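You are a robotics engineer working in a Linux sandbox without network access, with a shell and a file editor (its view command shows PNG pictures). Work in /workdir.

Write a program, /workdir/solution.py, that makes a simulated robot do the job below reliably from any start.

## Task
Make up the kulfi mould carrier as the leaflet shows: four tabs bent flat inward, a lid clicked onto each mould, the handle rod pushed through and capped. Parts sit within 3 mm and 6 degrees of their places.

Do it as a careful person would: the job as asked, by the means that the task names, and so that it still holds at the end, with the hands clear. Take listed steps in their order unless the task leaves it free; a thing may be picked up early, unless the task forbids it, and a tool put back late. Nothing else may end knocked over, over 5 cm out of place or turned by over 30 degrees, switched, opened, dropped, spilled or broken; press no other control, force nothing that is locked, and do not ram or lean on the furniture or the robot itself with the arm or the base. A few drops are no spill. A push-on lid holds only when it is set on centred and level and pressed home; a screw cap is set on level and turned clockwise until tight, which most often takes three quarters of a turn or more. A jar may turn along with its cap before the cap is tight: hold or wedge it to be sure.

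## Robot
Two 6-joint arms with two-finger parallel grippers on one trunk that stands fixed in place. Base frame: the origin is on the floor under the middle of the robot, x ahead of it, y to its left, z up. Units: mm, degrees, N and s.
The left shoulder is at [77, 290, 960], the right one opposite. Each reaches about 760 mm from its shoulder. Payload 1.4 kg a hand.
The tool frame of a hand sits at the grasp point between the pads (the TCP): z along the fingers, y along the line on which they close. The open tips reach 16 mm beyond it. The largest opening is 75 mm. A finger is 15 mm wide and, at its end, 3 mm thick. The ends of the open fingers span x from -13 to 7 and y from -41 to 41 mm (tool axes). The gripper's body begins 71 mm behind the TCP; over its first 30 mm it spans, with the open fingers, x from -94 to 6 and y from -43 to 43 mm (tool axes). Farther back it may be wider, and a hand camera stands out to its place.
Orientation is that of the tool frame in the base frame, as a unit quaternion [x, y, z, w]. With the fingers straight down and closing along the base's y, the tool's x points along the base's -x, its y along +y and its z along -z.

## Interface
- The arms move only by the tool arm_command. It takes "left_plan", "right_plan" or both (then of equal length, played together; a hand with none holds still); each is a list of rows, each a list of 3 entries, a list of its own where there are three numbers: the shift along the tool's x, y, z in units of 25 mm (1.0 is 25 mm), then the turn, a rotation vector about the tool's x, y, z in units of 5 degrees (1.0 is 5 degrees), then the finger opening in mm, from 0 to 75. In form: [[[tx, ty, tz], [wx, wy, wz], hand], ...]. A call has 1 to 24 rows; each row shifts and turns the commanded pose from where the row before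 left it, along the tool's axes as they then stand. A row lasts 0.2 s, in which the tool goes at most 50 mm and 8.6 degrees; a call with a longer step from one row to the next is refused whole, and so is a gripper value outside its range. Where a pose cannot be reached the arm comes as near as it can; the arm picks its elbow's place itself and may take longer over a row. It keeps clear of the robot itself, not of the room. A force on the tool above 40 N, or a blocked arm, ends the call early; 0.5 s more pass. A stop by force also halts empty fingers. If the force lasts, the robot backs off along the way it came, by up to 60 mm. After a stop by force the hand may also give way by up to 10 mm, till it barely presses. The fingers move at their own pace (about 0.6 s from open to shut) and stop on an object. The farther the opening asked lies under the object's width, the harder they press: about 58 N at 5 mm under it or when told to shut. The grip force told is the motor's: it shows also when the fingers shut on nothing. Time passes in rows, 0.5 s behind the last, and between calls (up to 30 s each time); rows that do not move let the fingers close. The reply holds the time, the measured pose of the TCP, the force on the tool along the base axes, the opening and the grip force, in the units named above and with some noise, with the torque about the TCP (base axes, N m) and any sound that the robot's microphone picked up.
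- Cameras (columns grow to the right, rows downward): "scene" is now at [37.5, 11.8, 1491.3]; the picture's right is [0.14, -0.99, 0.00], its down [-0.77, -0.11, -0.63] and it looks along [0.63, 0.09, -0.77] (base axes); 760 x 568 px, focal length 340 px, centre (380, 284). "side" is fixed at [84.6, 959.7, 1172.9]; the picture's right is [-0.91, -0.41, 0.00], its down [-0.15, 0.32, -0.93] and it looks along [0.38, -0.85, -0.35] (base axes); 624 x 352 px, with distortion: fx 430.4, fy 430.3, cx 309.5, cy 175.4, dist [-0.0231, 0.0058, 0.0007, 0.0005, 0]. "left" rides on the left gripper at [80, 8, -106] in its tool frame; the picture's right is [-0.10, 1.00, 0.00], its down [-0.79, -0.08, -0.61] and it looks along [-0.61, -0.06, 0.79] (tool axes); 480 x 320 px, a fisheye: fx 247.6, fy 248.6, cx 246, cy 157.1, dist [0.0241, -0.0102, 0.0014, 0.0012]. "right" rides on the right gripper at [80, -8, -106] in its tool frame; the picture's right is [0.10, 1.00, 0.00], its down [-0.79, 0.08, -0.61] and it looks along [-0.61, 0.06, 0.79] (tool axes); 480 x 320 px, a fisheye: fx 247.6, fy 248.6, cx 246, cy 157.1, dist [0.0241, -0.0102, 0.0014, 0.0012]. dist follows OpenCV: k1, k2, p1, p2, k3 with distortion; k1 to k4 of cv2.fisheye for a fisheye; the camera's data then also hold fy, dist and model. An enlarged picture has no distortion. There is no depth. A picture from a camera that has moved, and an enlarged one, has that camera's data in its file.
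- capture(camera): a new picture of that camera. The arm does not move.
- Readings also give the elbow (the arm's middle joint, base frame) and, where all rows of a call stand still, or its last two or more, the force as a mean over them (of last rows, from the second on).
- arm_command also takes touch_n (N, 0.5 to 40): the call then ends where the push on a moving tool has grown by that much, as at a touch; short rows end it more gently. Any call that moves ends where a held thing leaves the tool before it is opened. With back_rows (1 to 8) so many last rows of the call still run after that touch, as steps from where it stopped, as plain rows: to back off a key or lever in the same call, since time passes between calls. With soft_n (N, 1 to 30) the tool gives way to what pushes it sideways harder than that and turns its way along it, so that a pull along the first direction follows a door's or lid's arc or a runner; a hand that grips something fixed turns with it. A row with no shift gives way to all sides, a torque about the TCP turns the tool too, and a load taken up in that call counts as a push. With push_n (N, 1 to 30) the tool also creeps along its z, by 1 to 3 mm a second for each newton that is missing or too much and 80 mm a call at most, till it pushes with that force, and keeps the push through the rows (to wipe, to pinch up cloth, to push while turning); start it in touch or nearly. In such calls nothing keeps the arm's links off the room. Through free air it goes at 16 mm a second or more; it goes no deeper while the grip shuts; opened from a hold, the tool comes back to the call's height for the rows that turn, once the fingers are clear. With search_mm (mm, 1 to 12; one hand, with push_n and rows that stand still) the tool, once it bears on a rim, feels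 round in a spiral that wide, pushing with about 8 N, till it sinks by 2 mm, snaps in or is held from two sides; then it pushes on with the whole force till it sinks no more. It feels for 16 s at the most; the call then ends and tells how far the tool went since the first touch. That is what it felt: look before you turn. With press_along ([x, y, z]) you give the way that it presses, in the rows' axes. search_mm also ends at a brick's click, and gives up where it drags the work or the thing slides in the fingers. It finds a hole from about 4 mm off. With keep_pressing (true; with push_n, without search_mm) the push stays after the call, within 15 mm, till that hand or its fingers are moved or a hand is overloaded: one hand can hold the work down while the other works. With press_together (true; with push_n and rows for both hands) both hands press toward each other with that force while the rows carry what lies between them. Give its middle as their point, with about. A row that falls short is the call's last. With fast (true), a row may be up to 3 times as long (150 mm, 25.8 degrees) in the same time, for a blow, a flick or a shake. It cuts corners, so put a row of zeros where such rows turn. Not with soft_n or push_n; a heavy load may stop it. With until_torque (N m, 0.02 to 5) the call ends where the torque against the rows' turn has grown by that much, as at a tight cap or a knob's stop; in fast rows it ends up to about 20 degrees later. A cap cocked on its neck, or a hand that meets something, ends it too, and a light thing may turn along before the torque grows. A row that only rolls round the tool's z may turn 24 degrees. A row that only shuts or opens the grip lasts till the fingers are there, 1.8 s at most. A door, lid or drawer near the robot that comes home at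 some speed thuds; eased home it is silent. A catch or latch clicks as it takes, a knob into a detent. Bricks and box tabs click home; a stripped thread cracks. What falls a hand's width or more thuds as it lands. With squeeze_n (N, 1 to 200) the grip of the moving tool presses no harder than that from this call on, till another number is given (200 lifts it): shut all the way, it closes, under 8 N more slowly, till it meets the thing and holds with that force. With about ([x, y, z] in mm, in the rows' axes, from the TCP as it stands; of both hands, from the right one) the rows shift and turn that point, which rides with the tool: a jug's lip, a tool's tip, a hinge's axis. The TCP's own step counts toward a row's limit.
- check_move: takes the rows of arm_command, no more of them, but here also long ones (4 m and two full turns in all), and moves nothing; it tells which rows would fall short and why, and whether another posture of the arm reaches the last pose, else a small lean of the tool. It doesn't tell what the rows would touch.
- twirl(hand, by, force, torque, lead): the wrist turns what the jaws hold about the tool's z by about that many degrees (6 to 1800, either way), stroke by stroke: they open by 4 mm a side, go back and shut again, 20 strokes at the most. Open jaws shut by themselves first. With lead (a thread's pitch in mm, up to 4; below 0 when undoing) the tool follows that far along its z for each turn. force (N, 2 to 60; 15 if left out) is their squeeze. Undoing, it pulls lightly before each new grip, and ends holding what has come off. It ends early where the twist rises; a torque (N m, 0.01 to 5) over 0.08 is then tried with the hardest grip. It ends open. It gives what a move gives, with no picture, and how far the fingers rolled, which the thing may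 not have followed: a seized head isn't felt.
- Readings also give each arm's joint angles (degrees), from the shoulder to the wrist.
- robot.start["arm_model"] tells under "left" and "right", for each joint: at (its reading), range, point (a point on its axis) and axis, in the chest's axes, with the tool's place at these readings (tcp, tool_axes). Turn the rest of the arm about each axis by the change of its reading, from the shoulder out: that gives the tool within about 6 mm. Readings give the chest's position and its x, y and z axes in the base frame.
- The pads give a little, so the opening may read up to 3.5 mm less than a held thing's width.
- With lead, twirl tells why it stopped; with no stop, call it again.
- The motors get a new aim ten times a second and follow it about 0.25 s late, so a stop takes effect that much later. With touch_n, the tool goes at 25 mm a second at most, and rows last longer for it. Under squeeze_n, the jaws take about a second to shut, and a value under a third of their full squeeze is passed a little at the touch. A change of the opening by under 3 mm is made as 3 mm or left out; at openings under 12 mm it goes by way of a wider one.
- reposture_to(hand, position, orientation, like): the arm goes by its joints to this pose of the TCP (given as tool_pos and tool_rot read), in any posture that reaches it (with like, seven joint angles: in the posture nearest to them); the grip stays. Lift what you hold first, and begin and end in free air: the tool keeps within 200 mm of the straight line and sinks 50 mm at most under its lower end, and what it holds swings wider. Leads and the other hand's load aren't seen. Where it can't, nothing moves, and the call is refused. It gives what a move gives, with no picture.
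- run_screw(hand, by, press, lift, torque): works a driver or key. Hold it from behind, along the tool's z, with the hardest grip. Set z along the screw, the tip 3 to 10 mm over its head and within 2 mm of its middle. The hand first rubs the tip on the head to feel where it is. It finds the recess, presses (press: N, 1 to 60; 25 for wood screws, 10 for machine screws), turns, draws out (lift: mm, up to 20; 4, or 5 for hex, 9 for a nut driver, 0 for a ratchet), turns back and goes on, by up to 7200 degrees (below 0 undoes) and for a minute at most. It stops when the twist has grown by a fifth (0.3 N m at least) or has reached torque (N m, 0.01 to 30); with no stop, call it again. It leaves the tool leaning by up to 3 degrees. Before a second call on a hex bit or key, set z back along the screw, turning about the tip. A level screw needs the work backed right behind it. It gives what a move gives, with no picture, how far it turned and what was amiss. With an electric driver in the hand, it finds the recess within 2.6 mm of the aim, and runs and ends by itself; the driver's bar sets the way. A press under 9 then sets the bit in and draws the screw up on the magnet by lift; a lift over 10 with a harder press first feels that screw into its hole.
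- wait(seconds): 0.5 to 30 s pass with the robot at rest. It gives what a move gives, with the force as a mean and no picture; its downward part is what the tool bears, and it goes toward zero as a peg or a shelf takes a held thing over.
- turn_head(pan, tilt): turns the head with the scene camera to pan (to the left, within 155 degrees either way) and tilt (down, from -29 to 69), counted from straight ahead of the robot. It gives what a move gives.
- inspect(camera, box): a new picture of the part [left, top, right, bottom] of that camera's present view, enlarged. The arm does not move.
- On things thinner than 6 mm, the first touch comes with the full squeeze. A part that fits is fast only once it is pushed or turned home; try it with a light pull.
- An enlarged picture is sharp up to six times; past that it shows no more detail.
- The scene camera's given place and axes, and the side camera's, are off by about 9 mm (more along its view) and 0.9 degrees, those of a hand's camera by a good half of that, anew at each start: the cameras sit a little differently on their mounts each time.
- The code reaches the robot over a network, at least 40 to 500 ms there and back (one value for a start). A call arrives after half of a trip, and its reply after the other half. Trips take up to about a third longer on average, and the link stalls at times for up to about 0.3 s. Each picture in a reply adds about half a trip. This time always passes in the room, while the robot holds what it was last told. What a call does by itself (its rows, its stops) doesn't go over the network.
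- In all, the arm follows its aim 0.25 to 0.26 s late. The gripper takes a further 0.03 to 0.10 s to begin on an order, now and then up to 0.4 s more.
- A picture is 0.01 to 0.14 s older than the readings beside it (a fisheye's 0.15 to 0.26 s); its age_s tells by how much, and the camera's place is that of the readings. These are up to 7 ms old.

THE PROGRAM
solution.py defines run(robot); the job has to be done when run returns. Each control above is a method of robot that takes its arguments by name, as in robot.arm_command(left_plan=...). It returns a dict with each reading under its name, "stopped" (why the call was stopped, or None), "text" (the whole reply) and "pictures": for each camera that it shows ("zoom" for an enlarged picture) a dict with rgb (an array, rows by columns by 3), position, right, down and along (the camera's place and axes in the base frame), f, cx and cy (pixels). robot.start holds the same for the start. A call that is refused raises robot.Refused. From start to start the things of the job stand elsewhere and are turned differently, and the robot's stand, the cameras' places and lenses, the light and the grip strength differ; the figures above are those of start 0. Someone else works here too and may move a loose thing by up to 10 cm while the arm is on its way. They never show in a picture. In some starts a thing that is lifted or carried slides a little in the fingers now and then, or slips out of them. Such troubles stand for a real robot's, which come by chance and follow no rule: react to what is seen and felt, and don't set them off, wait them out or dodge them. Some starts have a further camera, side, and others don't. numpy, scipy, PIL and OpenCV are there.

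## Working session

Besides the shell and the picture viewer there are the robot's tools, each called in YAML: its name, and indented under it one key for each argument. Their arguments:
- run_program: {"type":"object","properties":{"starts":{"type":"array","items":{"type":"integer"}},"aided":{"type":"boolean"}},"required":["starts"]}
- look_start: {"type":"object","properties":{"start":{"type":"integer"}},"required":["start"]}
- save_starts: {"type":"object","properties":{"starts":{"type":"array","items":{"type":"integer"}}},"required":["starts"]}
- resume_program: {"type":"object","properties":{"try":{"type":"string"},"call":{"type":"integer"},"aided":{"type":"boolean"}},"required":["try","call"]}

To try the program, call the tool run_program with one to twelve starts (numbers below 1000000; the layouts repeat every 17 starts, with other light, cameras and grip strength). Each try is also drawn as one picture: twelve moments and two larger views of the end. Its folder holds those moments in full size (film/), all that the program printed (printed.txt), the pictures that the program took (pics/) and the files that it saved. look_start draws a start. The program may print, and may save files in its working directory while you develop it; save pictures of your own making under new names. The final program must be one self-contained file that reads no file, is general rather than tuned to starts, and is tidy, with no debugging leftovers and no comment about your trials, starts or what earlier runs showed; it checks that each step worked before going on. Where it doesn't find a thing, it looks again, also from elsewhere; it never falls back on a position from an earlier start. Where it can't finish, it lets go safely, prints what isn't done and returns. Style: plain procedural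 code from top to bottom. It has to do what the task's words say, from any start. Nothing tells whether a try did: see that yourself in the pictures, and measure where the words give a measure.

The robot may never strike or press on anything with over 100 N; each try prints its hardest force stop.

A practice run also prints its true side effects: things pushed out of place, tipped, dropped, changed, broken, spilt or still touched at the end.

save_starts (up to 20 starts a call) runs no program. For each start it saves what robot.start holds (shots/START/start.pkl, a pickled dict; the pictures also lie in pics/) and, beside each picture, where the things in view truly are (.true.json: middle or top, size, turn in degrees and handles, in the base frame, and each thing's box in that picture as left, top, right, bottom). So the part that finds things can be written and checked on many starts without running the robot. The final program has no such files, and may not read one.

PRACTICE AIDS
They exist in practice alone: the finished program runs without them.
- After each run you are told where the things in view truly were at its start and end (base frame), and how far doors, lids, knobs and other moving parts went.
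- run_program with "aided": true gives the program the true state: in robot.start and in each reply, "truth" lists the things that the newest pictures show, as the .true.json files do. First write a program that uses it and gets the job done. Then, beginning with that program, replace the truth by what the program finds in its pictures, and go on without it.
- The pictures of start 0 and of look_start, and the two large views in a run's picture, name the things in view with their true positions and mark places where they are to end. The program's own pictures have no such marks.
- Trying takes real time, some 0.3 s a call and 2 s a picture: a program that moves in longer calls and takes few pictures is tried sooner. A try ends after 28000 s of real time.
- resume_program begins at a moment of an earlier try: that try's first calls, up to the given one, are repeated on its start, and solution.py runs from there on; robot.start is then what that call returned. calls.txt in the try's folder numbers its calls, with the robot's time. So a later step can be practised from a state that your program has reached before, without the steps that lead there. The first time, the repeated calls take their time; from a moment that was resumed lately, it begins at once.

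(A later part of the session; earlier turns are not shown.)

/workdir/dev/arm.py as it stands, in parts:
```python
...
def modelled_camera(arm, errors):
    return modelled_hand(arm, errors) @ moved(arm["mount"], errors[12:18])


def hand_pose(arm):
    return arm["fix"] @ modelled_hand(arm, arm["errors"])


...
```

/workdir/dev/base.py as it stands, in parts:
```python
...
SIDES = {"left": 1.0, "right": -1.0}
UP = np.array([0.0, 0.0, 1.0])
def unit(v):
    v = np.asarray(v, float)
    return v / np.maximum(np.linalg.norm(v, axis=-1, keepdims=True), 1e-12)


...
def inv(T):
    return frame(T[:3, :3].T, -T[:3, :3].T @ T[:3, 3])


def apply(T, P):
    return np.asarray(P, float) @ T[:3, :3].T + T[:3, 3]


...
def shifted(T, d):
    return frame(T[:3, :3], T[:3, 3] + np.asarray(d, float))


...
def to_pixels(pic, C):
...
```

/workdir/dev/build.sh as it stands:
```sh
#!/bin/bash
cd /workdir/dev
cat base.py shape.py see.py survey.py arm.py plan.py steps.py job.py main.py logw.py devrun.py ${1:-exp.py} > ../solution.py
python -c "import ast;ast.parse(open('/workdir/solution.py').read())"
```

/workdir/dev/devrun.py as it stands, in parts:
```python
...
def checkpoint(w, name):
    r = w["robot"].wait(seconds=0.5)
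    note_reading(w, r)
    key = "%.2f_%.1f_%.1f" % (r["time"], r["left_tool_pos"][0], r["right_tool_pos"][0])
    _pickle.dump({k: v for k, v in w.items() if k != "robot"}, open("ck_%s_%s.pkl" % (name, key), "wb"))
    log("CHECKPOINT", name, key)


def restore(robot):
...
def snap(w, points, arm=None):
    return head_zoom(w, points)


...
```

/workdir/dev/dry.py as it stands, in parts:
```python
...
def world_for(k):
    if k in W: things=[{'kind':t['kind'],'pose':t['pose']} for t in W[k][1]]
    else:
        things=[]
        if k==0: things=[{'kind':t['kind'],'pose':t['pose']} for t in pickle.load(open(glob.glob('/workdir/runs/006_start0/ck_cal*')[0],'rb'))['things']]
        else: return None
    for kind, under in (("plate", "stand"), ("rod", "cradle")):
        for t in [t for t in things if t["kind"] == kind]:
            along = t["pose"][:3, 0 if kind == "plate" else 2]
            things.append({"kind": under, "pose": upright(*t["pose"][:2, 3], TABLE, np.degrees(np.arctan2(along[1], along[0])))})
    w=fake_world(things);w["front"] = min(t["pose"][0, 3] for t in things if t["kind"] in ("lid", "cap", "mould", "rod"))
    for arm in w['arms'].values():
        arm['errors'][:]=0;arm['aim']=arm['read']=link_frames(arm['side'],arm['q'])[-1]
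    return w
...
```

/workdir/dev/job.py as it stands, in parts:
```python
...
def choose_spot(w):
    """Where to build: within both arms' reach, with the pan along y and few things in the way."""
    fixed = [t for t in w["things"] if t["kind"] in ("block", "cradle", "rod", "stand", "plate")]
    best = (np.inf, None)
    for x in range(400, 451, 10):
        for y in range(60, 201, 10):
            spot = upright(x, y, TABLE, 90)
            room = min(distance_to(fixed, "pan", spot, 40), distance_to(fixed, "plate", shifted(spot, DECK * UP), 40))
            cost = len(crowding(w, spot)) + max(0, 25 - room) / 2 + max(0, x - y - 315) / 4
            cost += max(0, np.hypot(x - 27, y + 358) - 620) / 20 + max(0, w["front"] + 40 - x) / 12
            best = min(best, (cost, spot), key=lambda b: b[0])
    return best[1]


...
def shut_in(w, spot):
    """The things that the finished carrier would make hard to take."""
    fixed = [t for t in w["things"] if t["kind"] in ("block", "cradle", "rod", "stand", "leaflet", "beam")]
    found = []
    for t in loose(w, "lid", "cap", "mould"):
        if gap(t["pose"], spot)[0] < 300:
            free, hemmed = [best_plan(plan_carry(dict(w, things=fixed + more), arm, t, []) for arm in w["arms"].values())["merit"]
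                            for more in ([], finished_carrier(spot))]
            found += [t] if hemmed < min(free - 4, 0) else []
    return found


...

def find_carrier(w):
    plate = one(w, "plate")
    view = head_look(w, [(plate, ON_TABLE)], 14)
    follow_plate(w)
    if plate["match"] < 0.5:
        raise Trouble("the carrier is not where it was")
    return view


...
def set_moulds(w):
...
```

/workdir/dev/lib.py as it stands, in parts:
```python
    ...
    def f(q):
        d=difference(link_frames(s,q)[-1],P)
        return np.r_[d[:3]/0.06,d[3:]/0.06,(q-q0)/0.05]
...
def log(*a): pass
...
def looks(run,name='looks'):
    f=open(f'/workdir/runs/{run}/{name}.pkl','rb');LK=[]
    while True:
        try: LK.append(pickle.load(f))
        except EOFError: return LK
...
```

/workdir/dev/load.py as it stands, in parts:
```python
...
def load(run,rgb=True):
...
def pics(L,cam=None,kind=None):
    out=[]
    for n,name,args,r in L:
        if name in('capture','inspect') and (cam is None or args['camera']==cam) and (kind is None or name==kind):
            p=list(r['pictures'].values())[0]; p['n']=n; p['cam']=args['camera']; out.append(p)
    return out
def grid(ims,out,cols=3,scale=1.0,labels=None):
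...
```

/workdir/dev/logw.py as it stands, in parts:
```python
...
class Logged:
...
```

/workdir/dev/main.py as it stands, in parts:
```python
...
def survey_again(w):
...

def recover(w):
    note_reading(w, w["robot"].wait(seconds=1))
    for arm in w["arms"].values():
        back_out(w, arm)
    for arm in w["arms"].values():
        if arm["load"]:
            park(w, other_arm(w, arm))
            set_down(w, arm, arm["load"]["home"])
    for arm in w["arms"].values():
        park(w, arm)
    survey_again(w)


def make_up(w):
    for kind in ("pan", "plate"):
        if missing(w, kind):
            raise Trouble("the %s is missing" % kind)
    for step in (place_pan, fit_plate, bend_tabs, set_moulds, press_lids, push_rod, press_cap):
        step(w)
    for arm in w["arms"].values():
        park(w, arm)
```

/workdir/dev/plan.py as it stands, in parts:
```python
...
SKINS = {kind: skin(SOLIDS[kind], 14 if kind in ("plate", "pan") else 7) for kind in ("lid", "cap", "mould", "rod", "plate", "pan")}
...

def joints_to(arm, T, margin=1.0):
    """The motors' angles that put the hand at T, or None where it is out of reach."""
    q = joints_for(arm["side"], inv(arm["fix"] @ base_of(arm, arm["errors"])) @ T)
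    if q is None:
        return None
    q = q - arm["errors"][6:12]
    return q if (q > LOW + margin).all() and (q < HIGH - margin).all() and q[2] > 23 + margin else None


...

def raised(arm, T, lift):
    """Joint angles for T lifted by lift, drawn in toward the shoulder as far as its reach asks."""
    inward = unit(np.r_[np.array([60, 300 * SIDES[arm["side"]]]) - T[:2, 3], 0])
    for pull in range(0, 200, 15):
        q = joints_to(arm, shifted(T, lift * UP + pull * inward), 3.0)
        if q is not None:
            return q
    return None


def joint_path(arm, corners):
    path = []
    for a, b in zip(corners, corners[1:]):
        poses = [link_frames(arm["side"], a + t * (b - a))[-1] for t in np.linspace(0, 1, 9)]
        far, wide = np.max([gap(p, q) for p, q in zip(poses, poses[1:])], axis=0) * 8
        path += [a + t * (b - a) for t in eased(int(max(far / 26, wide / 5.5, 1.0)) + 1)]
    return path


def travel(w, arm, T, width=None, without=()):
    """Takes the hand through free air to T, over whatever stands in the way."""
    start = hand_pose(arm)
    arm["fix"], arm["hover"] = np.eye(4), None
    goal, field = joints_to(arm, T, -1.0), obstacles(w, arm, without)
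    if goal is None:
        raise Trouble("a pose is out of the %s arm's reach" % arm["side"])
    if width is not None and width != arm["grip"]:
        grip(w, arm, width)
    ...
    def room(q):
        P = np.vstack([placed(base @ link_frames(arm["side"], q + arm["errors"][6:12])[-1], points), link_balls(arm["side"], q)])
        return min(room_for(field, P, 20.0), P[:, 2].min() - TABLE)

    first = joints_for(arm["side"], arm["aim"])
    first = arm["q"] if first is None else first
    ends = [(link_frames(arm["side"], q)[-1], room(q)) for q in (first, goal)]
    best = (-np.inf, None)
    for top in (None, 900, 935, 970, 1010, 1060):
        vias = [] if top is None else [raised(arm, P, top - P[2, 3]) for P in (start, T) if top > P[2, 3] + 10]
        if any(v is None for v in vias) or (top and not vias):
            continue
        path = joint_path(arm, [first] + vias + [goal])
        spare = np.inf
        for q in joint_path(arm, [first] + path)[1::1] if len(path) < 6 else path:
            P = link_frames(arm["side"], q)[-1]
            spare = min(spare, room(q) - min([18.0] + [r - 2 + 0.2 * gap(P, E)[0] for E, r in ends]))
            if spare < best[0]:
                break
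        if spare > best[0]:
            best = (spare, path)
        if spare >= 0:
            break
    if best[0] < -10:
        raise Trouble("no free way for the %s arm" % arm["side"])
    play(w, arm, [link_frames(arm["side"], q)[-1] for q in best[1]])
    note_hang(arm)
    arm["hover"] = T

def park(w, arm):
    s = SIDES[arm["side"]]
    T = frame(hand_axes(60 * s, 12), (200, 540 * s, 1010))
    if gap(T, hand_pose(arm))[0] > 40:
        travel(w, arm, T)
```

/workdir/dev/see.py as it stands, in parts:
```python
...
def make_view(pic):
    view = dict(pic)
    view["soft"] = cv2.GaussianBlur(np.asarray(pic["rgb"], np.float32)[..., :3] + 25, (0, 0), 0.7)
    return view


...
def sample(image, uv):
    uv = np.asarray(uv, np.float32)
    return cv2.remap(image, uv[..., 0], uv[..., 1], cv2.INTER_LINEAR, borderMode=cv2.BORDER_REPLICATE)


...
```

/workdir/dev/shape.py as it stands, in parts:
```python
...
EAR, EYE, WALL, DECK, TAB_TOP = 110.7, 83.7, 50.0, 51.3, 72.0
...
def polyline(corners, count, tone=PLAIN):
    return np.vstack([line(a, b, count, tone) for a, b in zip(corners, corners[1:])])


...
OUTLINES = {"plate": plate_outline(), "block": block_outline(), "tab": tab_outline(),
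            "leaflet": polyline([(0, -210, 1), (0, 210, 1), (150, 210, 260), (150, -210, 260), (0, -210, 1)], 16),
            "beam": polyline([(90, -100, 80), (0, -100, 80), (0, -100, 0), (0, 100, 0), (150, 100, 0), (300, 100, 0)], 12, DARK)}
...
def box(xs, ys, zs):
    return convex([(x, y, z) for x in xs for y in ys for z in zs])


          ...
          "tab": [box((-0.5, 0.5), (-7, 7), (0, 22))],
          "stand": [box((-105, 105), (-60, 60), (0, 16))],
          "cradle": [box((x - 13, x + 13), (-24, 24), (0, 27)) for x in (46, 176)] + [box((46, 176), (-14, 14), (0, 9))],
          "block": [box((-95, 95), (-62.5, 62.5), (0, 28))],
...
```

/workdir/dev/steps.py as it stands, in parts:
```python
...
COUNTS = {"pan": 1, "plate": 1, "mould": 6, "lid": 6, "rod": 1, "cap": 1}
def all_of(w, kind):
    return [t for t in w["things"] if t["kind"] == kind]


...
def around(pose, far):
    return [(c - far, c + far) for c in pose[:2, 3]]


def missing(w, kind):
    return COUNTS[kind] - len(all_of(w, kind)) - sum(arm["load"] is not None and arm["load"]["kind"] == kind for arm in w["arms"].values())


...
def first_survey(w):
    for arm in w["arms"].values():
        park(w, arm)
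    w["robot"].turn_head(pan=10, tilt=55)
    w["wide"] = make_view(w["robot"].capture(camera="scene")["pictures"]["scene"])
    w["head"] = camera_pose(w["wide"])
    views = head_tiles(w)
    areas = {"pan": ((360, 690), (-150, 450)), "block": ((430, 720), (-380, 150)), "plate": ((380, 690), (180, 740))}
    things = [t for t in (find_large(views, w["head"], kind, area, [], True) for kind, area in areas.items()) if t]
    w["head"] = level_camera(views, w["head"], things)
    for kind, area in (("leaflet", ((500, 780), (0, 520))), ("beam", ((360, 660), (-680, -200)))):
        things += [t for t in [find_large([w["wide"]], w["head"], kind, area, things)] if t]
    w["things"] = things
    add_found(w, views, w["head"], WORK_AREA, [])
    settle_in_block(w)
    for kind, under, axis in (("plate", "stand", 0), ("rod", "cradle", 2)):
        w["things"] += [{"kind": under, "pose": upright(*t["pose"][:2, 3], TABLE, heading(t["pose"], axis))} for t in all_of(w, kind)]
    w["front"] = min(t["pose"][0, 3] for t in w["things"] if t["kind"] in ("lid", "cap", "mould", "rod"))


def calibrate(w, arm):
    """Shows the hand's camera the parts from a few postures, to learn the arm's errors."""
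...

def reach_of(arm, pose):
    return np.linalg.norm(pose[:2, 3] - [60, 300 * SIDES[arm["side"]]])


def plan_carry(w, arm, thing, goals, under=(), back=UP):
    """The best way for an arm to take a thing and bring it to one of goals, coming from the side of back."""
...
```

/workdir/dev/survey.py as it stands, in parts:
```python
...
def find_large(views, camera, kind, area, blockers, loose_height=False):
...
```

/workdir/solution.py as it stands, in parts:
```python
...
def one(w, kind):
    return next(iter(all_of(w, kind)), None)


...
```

View /workdir/dev/a.png

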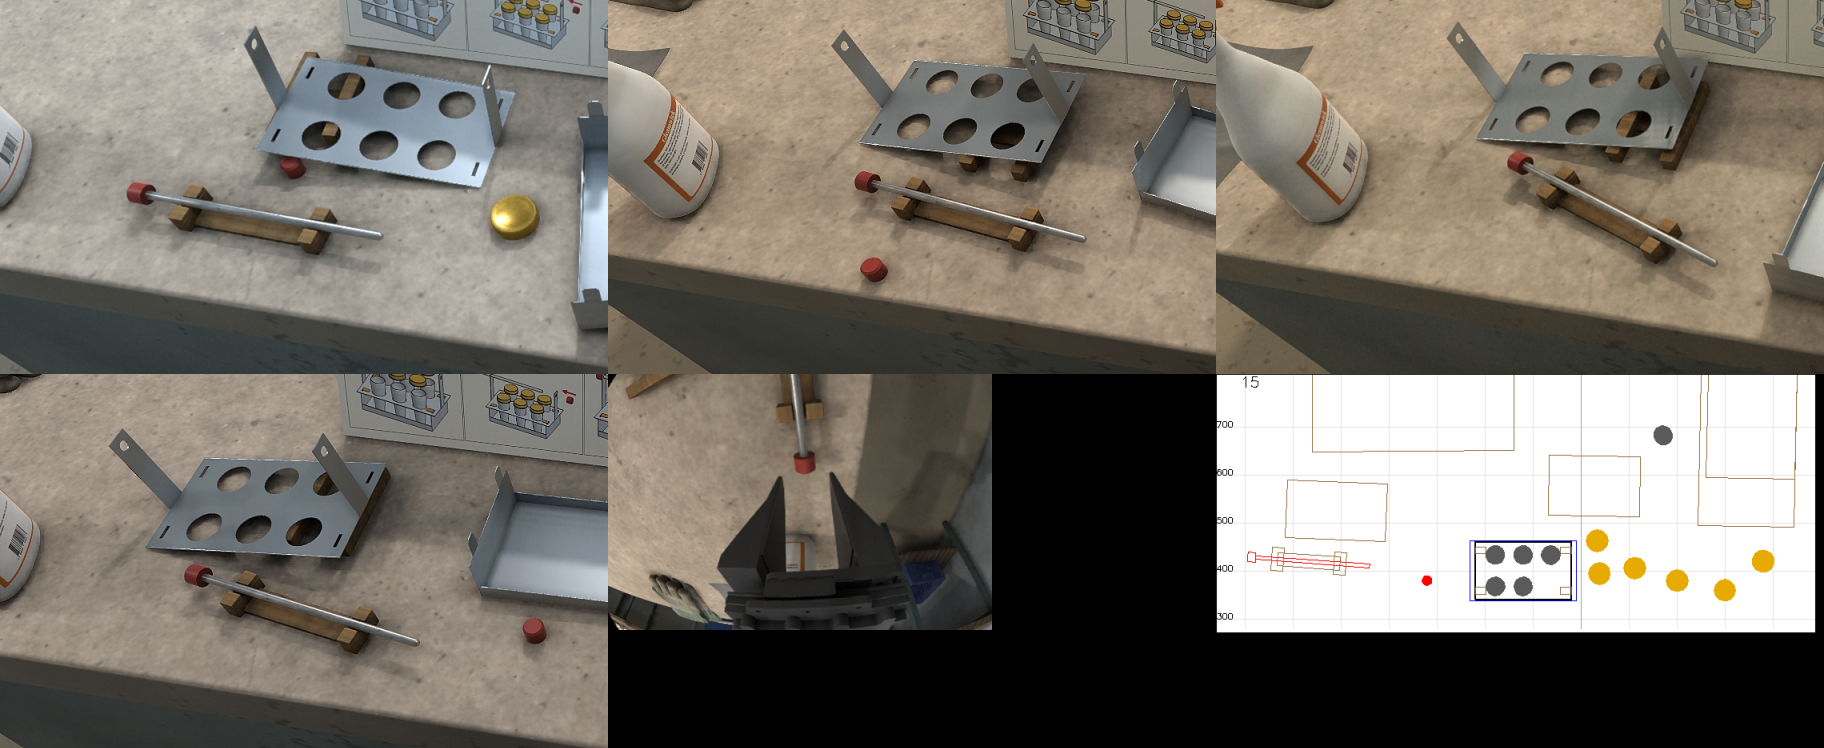

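```bash
cd /workdir/dev; cat > t36.py <<'E'
from lib import *
w=pickle.load(open(glob.glob('/workdir/runs/025_start0/ck_rod*')[0],'rb'))
P={p['n']:p for p in pics(load('025_start0'))};ims=[]
LK={n:arm for n,arm,_,_ in looks('025_start0')}
P3={p['n']:p for p in pics(load('023_start0'))}
for v,cam in ((make_view(P3[19]),w['head']),(make_view(P[11]),LK[11]['fix']@modelled_camera(LK[11],LK[11]['errors']))):
    st=one(w,'stand')['pose'];g=np.mgrid[-100:100:0.4,-100:100:0.4]
    Q=apply(st,np.stack([g[1],-g[0],np.full(g[0].shape,16.)],-1));im=sample(v['rgb'],to_pixels(v,apply(inv(cam),Q)))
    for k in range(0,500,50): im[k,::3]=(255,255,0);im[::3,k]=(255,255,0)
    ims.append(im)
grid(ims,'a.png',2)
E
python t36.py
```

```text
(no output)
```

View /workdir/dev/a.png

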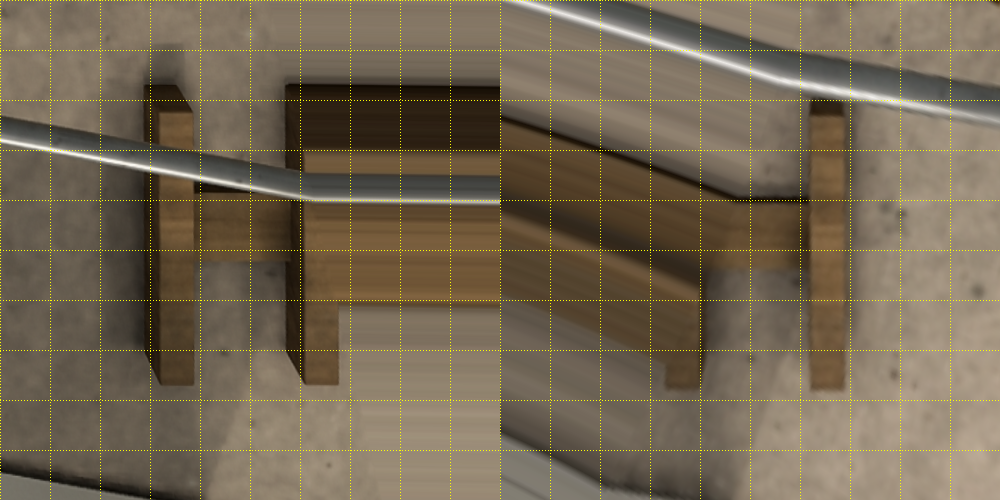

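```bash
cd /workdir/dev; python - <<'E'
s=open('shape.py').read()
s=s.replace('''          "stand": [box((-105, 105), (-60, 60), (0, 16))],
''','''          "cover": [box((-105, 105), (-60, 60), (0, 16))],
          "stand": [box((x - 7, x + 7), (-55, 55), (0, 16)) for x in (-29, 29)] + [box((-29, 29), (-15, 15), (0, 9))],
''')
s=s.replace('''            "leaflet": polyline(''','''            "stand": np.vstack([polyline([(x + a, b, 16) for a, b in ((-7, -55), (7, -55), (7, 55), (-7, 55), (-7, -55))], 7) for x in (-29, 29)]),
            "leaflet": polyline(''')
open('shape.py','w').write(s)
s=open('steps.py').read()
s=s.replace('("plate", "stand", 0)','("plate", "cover", 0)')
open('steps.py','w').write(s)
j=open('job.py').read()
j=j.replace('("block", "cradle", "rod", "stand", "plate")','("block", "cradle", "rod", "cover", "plate")').replace('"rod", "stand", "leaflet"','"rod", "cover", "leaflet"')
open('job.py','w').write(j)
d=open('dry.py').read()
d=d.replace('("plate", "stand")','("plate", "cover")')
open('dry.py','w').write(d)
m=open('main.py').read()
m=m.replace('''        find_carrier(w)
''','''        find_carrier(w)
        for cover in all_of(w, "cover"):
            stand = find_large(views, w["head"], "stand", around(cover["pose"], 110), [t for t in w["things"] if t is not cover] + arms)
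            cover.update(stand or {})
            log("stand", stand and (stand["match"], stand["pose"][:3, 3]))
''')
m=m.replace('''    for step in (place_pan, fit_plate, bend_tabs, set_moulds,''','''    for step in (place_pan, fit_plate, bend_tabs, take_stock, set_moulds,''')
m=m.replace('''def recover(w):''','''def take_stock(w):
    """Looks over the table once the plate has uncovered its stand."""
    if "stock" not in w:
        w["stock"] = True
        survey_again(w)


def recover(w):''')
open('main.py','w').write(m)
E
cat > t32.py <<'E'
from dry import *
import lib,inspect
np.set_printoptions(precision=1,suppress=True,linewidth=170)
w=pickle.load(open('fail15.pkl','rb'))
for t in w['things']:
    if t['kind']=='stand': t['kind']='cover'
src=open('plan.py').read();src=src[src.index('def travel('):src.index('def park(')].replace("        if spare > best[0]:","        print(top,len(path),spare,q,P[:3,3],[r for _,r in ends])\n        if spare > best[0]:")
exec(src,lib.__dict__)
print([hand_pose(a)[:3,3] for a in w['arms'].values()])
set_moulds(w)
E
python t32.py 2>&1 | cut -c1-200 | head -8
```

```text
[array([ 200.,  540., 1010.]), array([ 200., -540., 1010.])]
None 32 -62.13681368115829 [11.6 48.  72.8  4.3 89.7 -0.2] [ 676.  -173.   889.4] [20.0, np.float64(15.875253441935609)]
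900 34 -61.229175548240505 [11.6 48.  72.8  4.3 89.7 -0.2] [ 676.  -173.   889.4] [20.0, np.float64(15.875253441935609)]
935 34 -51.11454912753203 [11.6 48.  72.8  4.3 89.7 -0.2] [ 676.  -173.   889.4] [20.0, np.float64(15.875253441935609)]
970 36 -42.075528084027155 [11.6 48.  72.8  4.3 89.7 -0.2] [ 676.  -173.   889.4] [20.0, np.float64(15.875253441935609)]
1010 37 -34.69220944158428 [11.6 48.  72.8  4.3 89.7 -0.2] [ 676.  -173.   889.4] [20.0, np.float64(15.875253441935609)]
1060 40 -13.332083956360407 [11.6 48.  72.8  4.3 89.7 -0.2] [ 676.  -173.   889.4] [20.0, np.float64(15.875253441935609)]
Traceback (most recent call last):
```

```bash
cd /workdir/dev; python - <<'E'
p=open('plan.py').read()
old=p[p.index('def raised('):p.index('def joint_path(')]
new='''def raised(arm, T, top, radius):
    """Joint angles for T lifted to top, and drawn in to within radius of the shoulder or as far as its reach asks."""
    inward = np.r_[np.array([60, 300 * SIDES[arm["side"]]]) - T[:2, 3], 0]
    for pull in np.arange(0, 200, 15) + max(0, np.linalg.norm(inward) - radius):
        q = joints_to(arm, shifted(T, max(0, top - T[2, 3]) * UP + pull * unit(inward)), 3.0)
        if q is not None:
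            return q
    return None


'''
p=p.replace(old,new)
p=p.replace('''    for top in (None, 900, 935, 970, 1010, 1060):
        vias = [] if top is None else [raised(arm, P, top - P[2, 3]) for P in (start, T) if top > P[2, 3] + 10]
''','''    for top, radius in [(0, 800), (900, 800), (935, 800), (970, 800)] + [(z, r) for z in (1010, 1060) for r in (800, 520, 400)]:
        vias = [raised(arm, P, top, radius) for P in (start, T) if top > P[2, 3] + 10 or reach_of(arm, P) > radius]
''')
p=p.replace('''def joints_to(''','''def reach_of(arm, pose):
    return np.linalg.norm(pose[:2, 3] - [60, 300 * SIDES[arm["side"]]])


def joints_to(''')
p=p.replace("for q in joint_path(arm, [first] + path)[1::1] if len(path) < 6 else path:","for q in joint_path(arm, [first] + path) if len(path) < 6 else path:")
open('plan.py','w').write(p)
s=open('steps.py').read()
s=s.replace('''def reach_of(arm, pose):
    return np.linalg.norm(pose[:2, 3] - [60, 300 * SIDES[arm["side"]]])


''','')
open('steps.py','w').write(s)
E
cat > exp.py <<'E'


FROM = "*"


def run(robot):
    w = restore(Logged(robot))
    t0 = _time.time()
    try:
        if not w["things"]:
            first_survey(w)
            log("first", {k: missing(w, k) for k in COUNTS if missing(w, k)})
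            for arm in w["arms"].values():
                calibrate(w, arm)
                park(w, arm)
        for attempt in range(7):
            try:
                if attempt:
                    recover(w)
                    checkpoint(w, "rec%d" % attempt)
                make_up(w)
                log("DONE", [t.get("fast") for t in w["things"] if t["kind"] in ("tab", "lid", "cap")])
                print("done after", attempt, "troubles")
                break
            except Trouble as trouble:
                log("TROUBLE", trouble, [f.name for f in _tb.extract_tb(trouble.__traceback__)][1:])
        snap(w, apply(w["spot"], SKINS["plate"][:, :3] * [1.4, 1.4, 1] + DECK * UP))
    except Exception:
        log(_tb.format_exc())
        print("EXC")
    log("real", _time.time() - t0)
    _pickle.dump(w.get("dbg"), open("dbg.pkl", "wb"))
E
python - <<'E'
d=open('/workdir/dev/devrun.py').read()
d+='''

_take = take


def take(w, plan):
    G = plan["pose"] @ plan["grasp"]
    log("TAKE", plan["arm"]["side"], plan["thing"]["kind"], plan["pose"][:3, 3].round(), "tilt %.0f merit %.1f" % (np.degrees(np.arccos(-G[2, 2])), plan["merit"]),
        "" if plan["goal"] is None else plan["goal"][:3, 3].round())
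    _take(w, plan)


def _stepper(step):
    def wrapped(w):
        n = w["robot"].n
        step(w)
        if w["robot"].n > n:
            checkpoint(w, step.__name__.replace("_", ""))
    return wrapped


place_pan, fit_plate, take_stock, set_moulds, press_lids, push_rod = map(_stepper, (place_pan, fit_plate, take_stock, set_moulds, press_lids, push_rod))
'''
open('/workdir/dev/devrun.py','w').write(d)
E
OMP_NUM_THREADS=1 python dry.py 15 | cut -c1-100,300-; ./build.sh
```

```text
15 25s Lcap0/9>(379,320) Rlid10/8>(359,-300) Rlid20/7>(419,-380) Lmou20/7>(399,380) Lpan15/8>(400,12 -0.8] [-0. -0. -1.] Lrod32/6 | Lcap10/8>(379,-80) cap 2.0 [ 0.  0. -1.] [0. 1. 0.] [ 19.6  37.9 131.3 -79.2  19.6   0. ] Rcap0/2 |
```

run_program:
  starts: [1,2]

```text
start 1: the program ran to its end; ended at 1284 s after 726 calls; force stops 0; side effects: tin box leaflet was pushed out of place; picture: runs/026_start1/film.png
truly, at the start (base frame, mm): carrier pan middle [464.0, 198.0, 786.0], turned -89.0 degrees; hole plate middle [488.0, 478.0, 824.0], turned -90.0 degrees; kulfi mould middle [532.0, 49.0, 803.0], turned 37.0 degrees; kulfi mould middle [526.0, -250.0, 803.0], turned -93.0 degrees; kulfi mould middle [641.0, 4.0, 803.0], turned -44.0 degrees; kulfi mould middle [344.0, 194.0, 803.0], turned 102.0 degrees; kulfi mould middle [634.0, -71.0, 803.0], turned 95.0 degrees; kulfi mould middle [603.0, -223.0, 803.0], turned -42.0 degrees; handle rod middle [343.0, 455.0, 780.0], turned -169.0 degrees; mould lid middle [332.0, -222.0, 766.0], turned -81.0 degrees; mould lid middle [332.0, -58.0, 766.0], turned -108.0 degrees; mould lid middle [343.0, -139.0, 766.0], turned 139.0 degrees; mould lid middle [339.0, 66.0, 766.0], turned 94.0 degrees; mould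 lid middle [422.0, 42.0, 766.0], turned -73.0 degrees; mould lid middle [421.0, -162.0, 766.0], turned 167.0 degrees; rod cap middle [450.0, 332.0, 768.0], turned 33.0 degrees
truly, at the end (base frame, mm): carrier pan middle [394.0, 163.0, 786.0], turned -88.0 degrees; hole plate middle [394.0, 161.0, 858.0], turned -88.0 degrees; kulfi mould middle [358.0, 219.0, 805.0], turned 44.0 degrees; kulfi mould middle [360.0, 161.0, 805.0], turned -21.0 degrees; kulfi mould middle [428.0, 106.0, 805.0], turned -25.0 degrees; kulfi mould middle [424.0, 222.0, 805.0], turned 86.0 degrees; kulfi mould middle [363.0, 101.0, 805.0], turned 115.0 degrees; kulfi mould middle [426.0, 164.0, 805.0], turned -11.0 degrees; handle rod middle [394.0, 163.0, 894.0], turned -178.0 degrees; mould lid middle [358.0, 219.0, 845.0], turned -39.0 degrees; mould lid middle [424.0, 222.0, 845.0], turned -101.0 degrees; mould lid middle [426.0, 164.0, 845.0], turned 159.0 degrees; mould lid middle [360.0, 161.0, 845.0], turned 101.0 degrees; mould lid middle [363.0, 101.0, 845.0], turned -44.0 degrees; mould lid middle [428.0, 106.0, 845.0], turned 163.0 degrees; rod cap middle [398.0, 41.0, 894.0], turned 2.0 degrees
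done after 1 troubles

start 2: the program ran to its end; ended at 1248 s after 708 calls; force stops 0; side effects: none; picture: runs/026_start2/film.png
truly, at the start (base frame, mm): carrier pan middle [471.0, 180.0, 786.0], turned 14.0 degrees; hole plate middle [549.0, 458.0, 819.0], turned 92.0 degrees; kulfi mould middle [485.0, -185.0, 803.0], turned -106.0 degrees; kulfi mould middle [672.0, -184.0, 803.0], turned 81.0 degrees; kulfi mould middle [692.0, 63.0, 803.0], turned 163.0 degrees; kulfi mould middle [578.0, -197.0, 803.0], turned -16.0 degrees; kulfi mould middle [691.0, -9.0, 803.0], turned -145.0 degrees; kulfi mould middle [553.0, -87.0, 809.0], turned -90.0 degrees; handle rod middle [414.0, 539.0, 780.0], turned 178.0 degrees; mould lid middle [461.0, 306.0, 766.0], turned -91.0 degrees; mould lid middle [481.0, -28.0, 766.0], turned -6.0 degrees; mould lid middle [348.0, -23.0, 766.0], turned -126.0 degrees; mould lid middle [376.0, 51.0, 766.0], turned -10.0 degrees; mould lid middle [387.0, -185.0, 766.0], turned -59.0 degrees; mould lid middle [399.0, -102.0, 766.0], turned -87.0 degrees; rod cap middle [480.0, 538.0, 768.0], turned 12.0 degrees
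truly, at the end (base frame, mm): carrier pan middle [406.0, 157.0, 786.0], turned 89.0 degrees; hole plate middle [406.0, 156.0, 858.0], turned 90.0 degrees; kulfi mould middle [374.0, 216.0, 805.0], turned -64.0 degrees; kulfi mould middle [372.0, 157.0, 805.0], turned 135.0 degrees; kulfi mould middle [438.0, 97.0, 805.0], turned -179.0 degrees; kulfi mould middle [438.0, 157.0, 805.0], turned 26.0 degrees; kulfi mould middle [371.0, 98.0, 805.0], turned -128.0 degrees; kulfi mould middle [439.0, 215.0, 805.0], turned -60.0 degrees; handle rod middle [406.0, 158.0, 894.0], turned 180.0 degrees; mould lid middle [374.0, 216.0, 845.0], turned -158.0 degrees; mould lid middle [438.0, 97.0, 845.0], turned 10.0 degrees; mould lid middle [371.0, 98.0, 845.0], turned -133.0 degrees; mould lid middle [439.0, 215.0, 845.0], turned 5.0 degrees; mould lid middle [372.0, 157.0, 845.0], turned -29.0 degrees; mould lid middle [438.0, 157.0, 845.0], turned -81.0 degrees; rod cap middle [406.0, 36.0, 894.0], turned 0.0 degrees
done after 3 troubles
```

```bash
cd /workdir
cat > dev/brief.sh <<'E'
#!/bin/bash
# usage: brief.sh run [extra-regex]
grep -E "TAKE|TROUBLE|TEXT|CHECKPOINT|DONE|surveyed|first|stand|real|caught|Error|File${2:+|$2}" /workdir/runs/$1/notes.txt | grep -v "heard: snap" | sed 's/CHECKPOINT/CK/; s/  */ /g' | cut -c1-170
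E
chmod +x dev/brief.sh; dev/brief.sh 026_start1; dev/brief.sh 026_start2 | grep -v "TAKE\|CK"
```

```text
[7] first {}
[24] TAKE right lid [342. 67. 760.] tilt 10 merit 8.0 [ 335. -320. 760.]
[42] TAKE right lid [424. 43. 760.] tilt 30 merit 6.2 [ 375. -400. 760.]
[60] TAKE left mould [347. 194. 760.] tilt 20 merit 7.2 [415. -80. 760.]
[80] TAKE left pan [467. 198. 760.] tilt 15 merit 8.7 [400. 160. 760.]
[99] CK placepan 200.00_400.7_208.2
[99] TAKE left plate [492. 479. 776.] tilt 15 merit 7.6 [400. 159. 811.]
[126] CK fitplate 235.50_397.4_208.1
[220] stand (np.float64(0.9726027397260274), array([491.33, 478.09, 760. ]))
[220] surveyed {}
[221] CK takestock 424.70_200.3_209.3
[221] TAKE left mould [414. -82. 760.] tilt 20 merit 6.1 [428. 223. 762.]
[244] TAKE left mould [535. 49. 760.] tilt 30 merit 6.3 [362. 221. 761.]
[269] TAKE right mould [ 604. -223. 760.] tilt 40 merit 5.3 [430. 165. 762.]
[306] TAKE right mould [ 528. -249. 760.] tilt 30 merit 5.6 [364. 164. 762.]
[335] TAKE left mould [644. 4. 760.] tilt 55 merit 0.1 [431. 108. 762.]
[358] TAKE right mould [637. -71. 760.] tilt 55 merit 3.8 [365. 105. 762.]
[386] CK setmoulds 692.00_201.7_367.0
[386] TAKE left lid [334. -57. 760.] tilt 10 merit 7.2 [427. 223. 839.]
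[400] TROUBLE the fingers missed the lid ['make_up', 'wrapped', 'press_lids', 'press_lid', 'take', 'take']
[408] surveyed {}
[409] CK rec1 739.60_202.0_209.1
[409] TAKE left lid [387. -81. 760.] tilt 10 merit 7.2 [427. 223. 839.]
[441] TAKE right lid [ 334. -221. 760.] tilt 38 merit 5.6 [362. 222. 838.]
[480] TAKE left lid [ 345. -138. 760.] tilt 20 merit 6.4 [428. 167. 839.]
[510] TAKE right lid [ 335. -319. 760.] tilt 30 merit 6.3 [363. 164. 839.]
[552] TAKE left lid [ 424. -161. 760.] tilt 30 merit 5.2 [431. 108. 839.]
[590] TAKE right lid [ 377. -400. 760.] tilt 20 merit 6.1 [365. 104. 839.]
[620] CK presslids 1106.40_200.8_370.4
[620] TAKE left rod [327. 564. 780.] tilt 1 merit 6.5 [395. 274. 895.]
[670] CK pushrod 1175.40_390.1_317.9
[670] TAKE left cap [453. 332. 760.] tilt 0 merit 8.6 [355. -40. 760.]
[688] TAKE right cap [354. -39. 760.] tilt 0 merit 2.1 [400. 50. 895.]
[725] DONE [True, True, True, True, True, True, True, True, True, True, True]
[726] real 2436.5545794963837
[7] first {}
[171] stand (np.float64(0.9464285714285714), array([565.91, 541.95, 760. ]))
[171] surveyed {}
[435] TROUBLE something is in the way of the right hand ['make_up', 'wrapped', 'press_lids', 'press_lid', 'enter', 'arrive']
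[453] surveyed {}
[555] TROUBLE the rod is not to be seen at the ear ['make_up', 'wrapped', 'push_rod', 'thread_eye', 'sight_load', 'end_shift']
[572] TROUBLE the carrier is not where it was ['recover', 'survey_again', 'find_carrier']
[577] surveyed {}
[707] DONE [True, True, True, True, True, True, True, True, True, True, True]
[708] real 2477.682923078537
```

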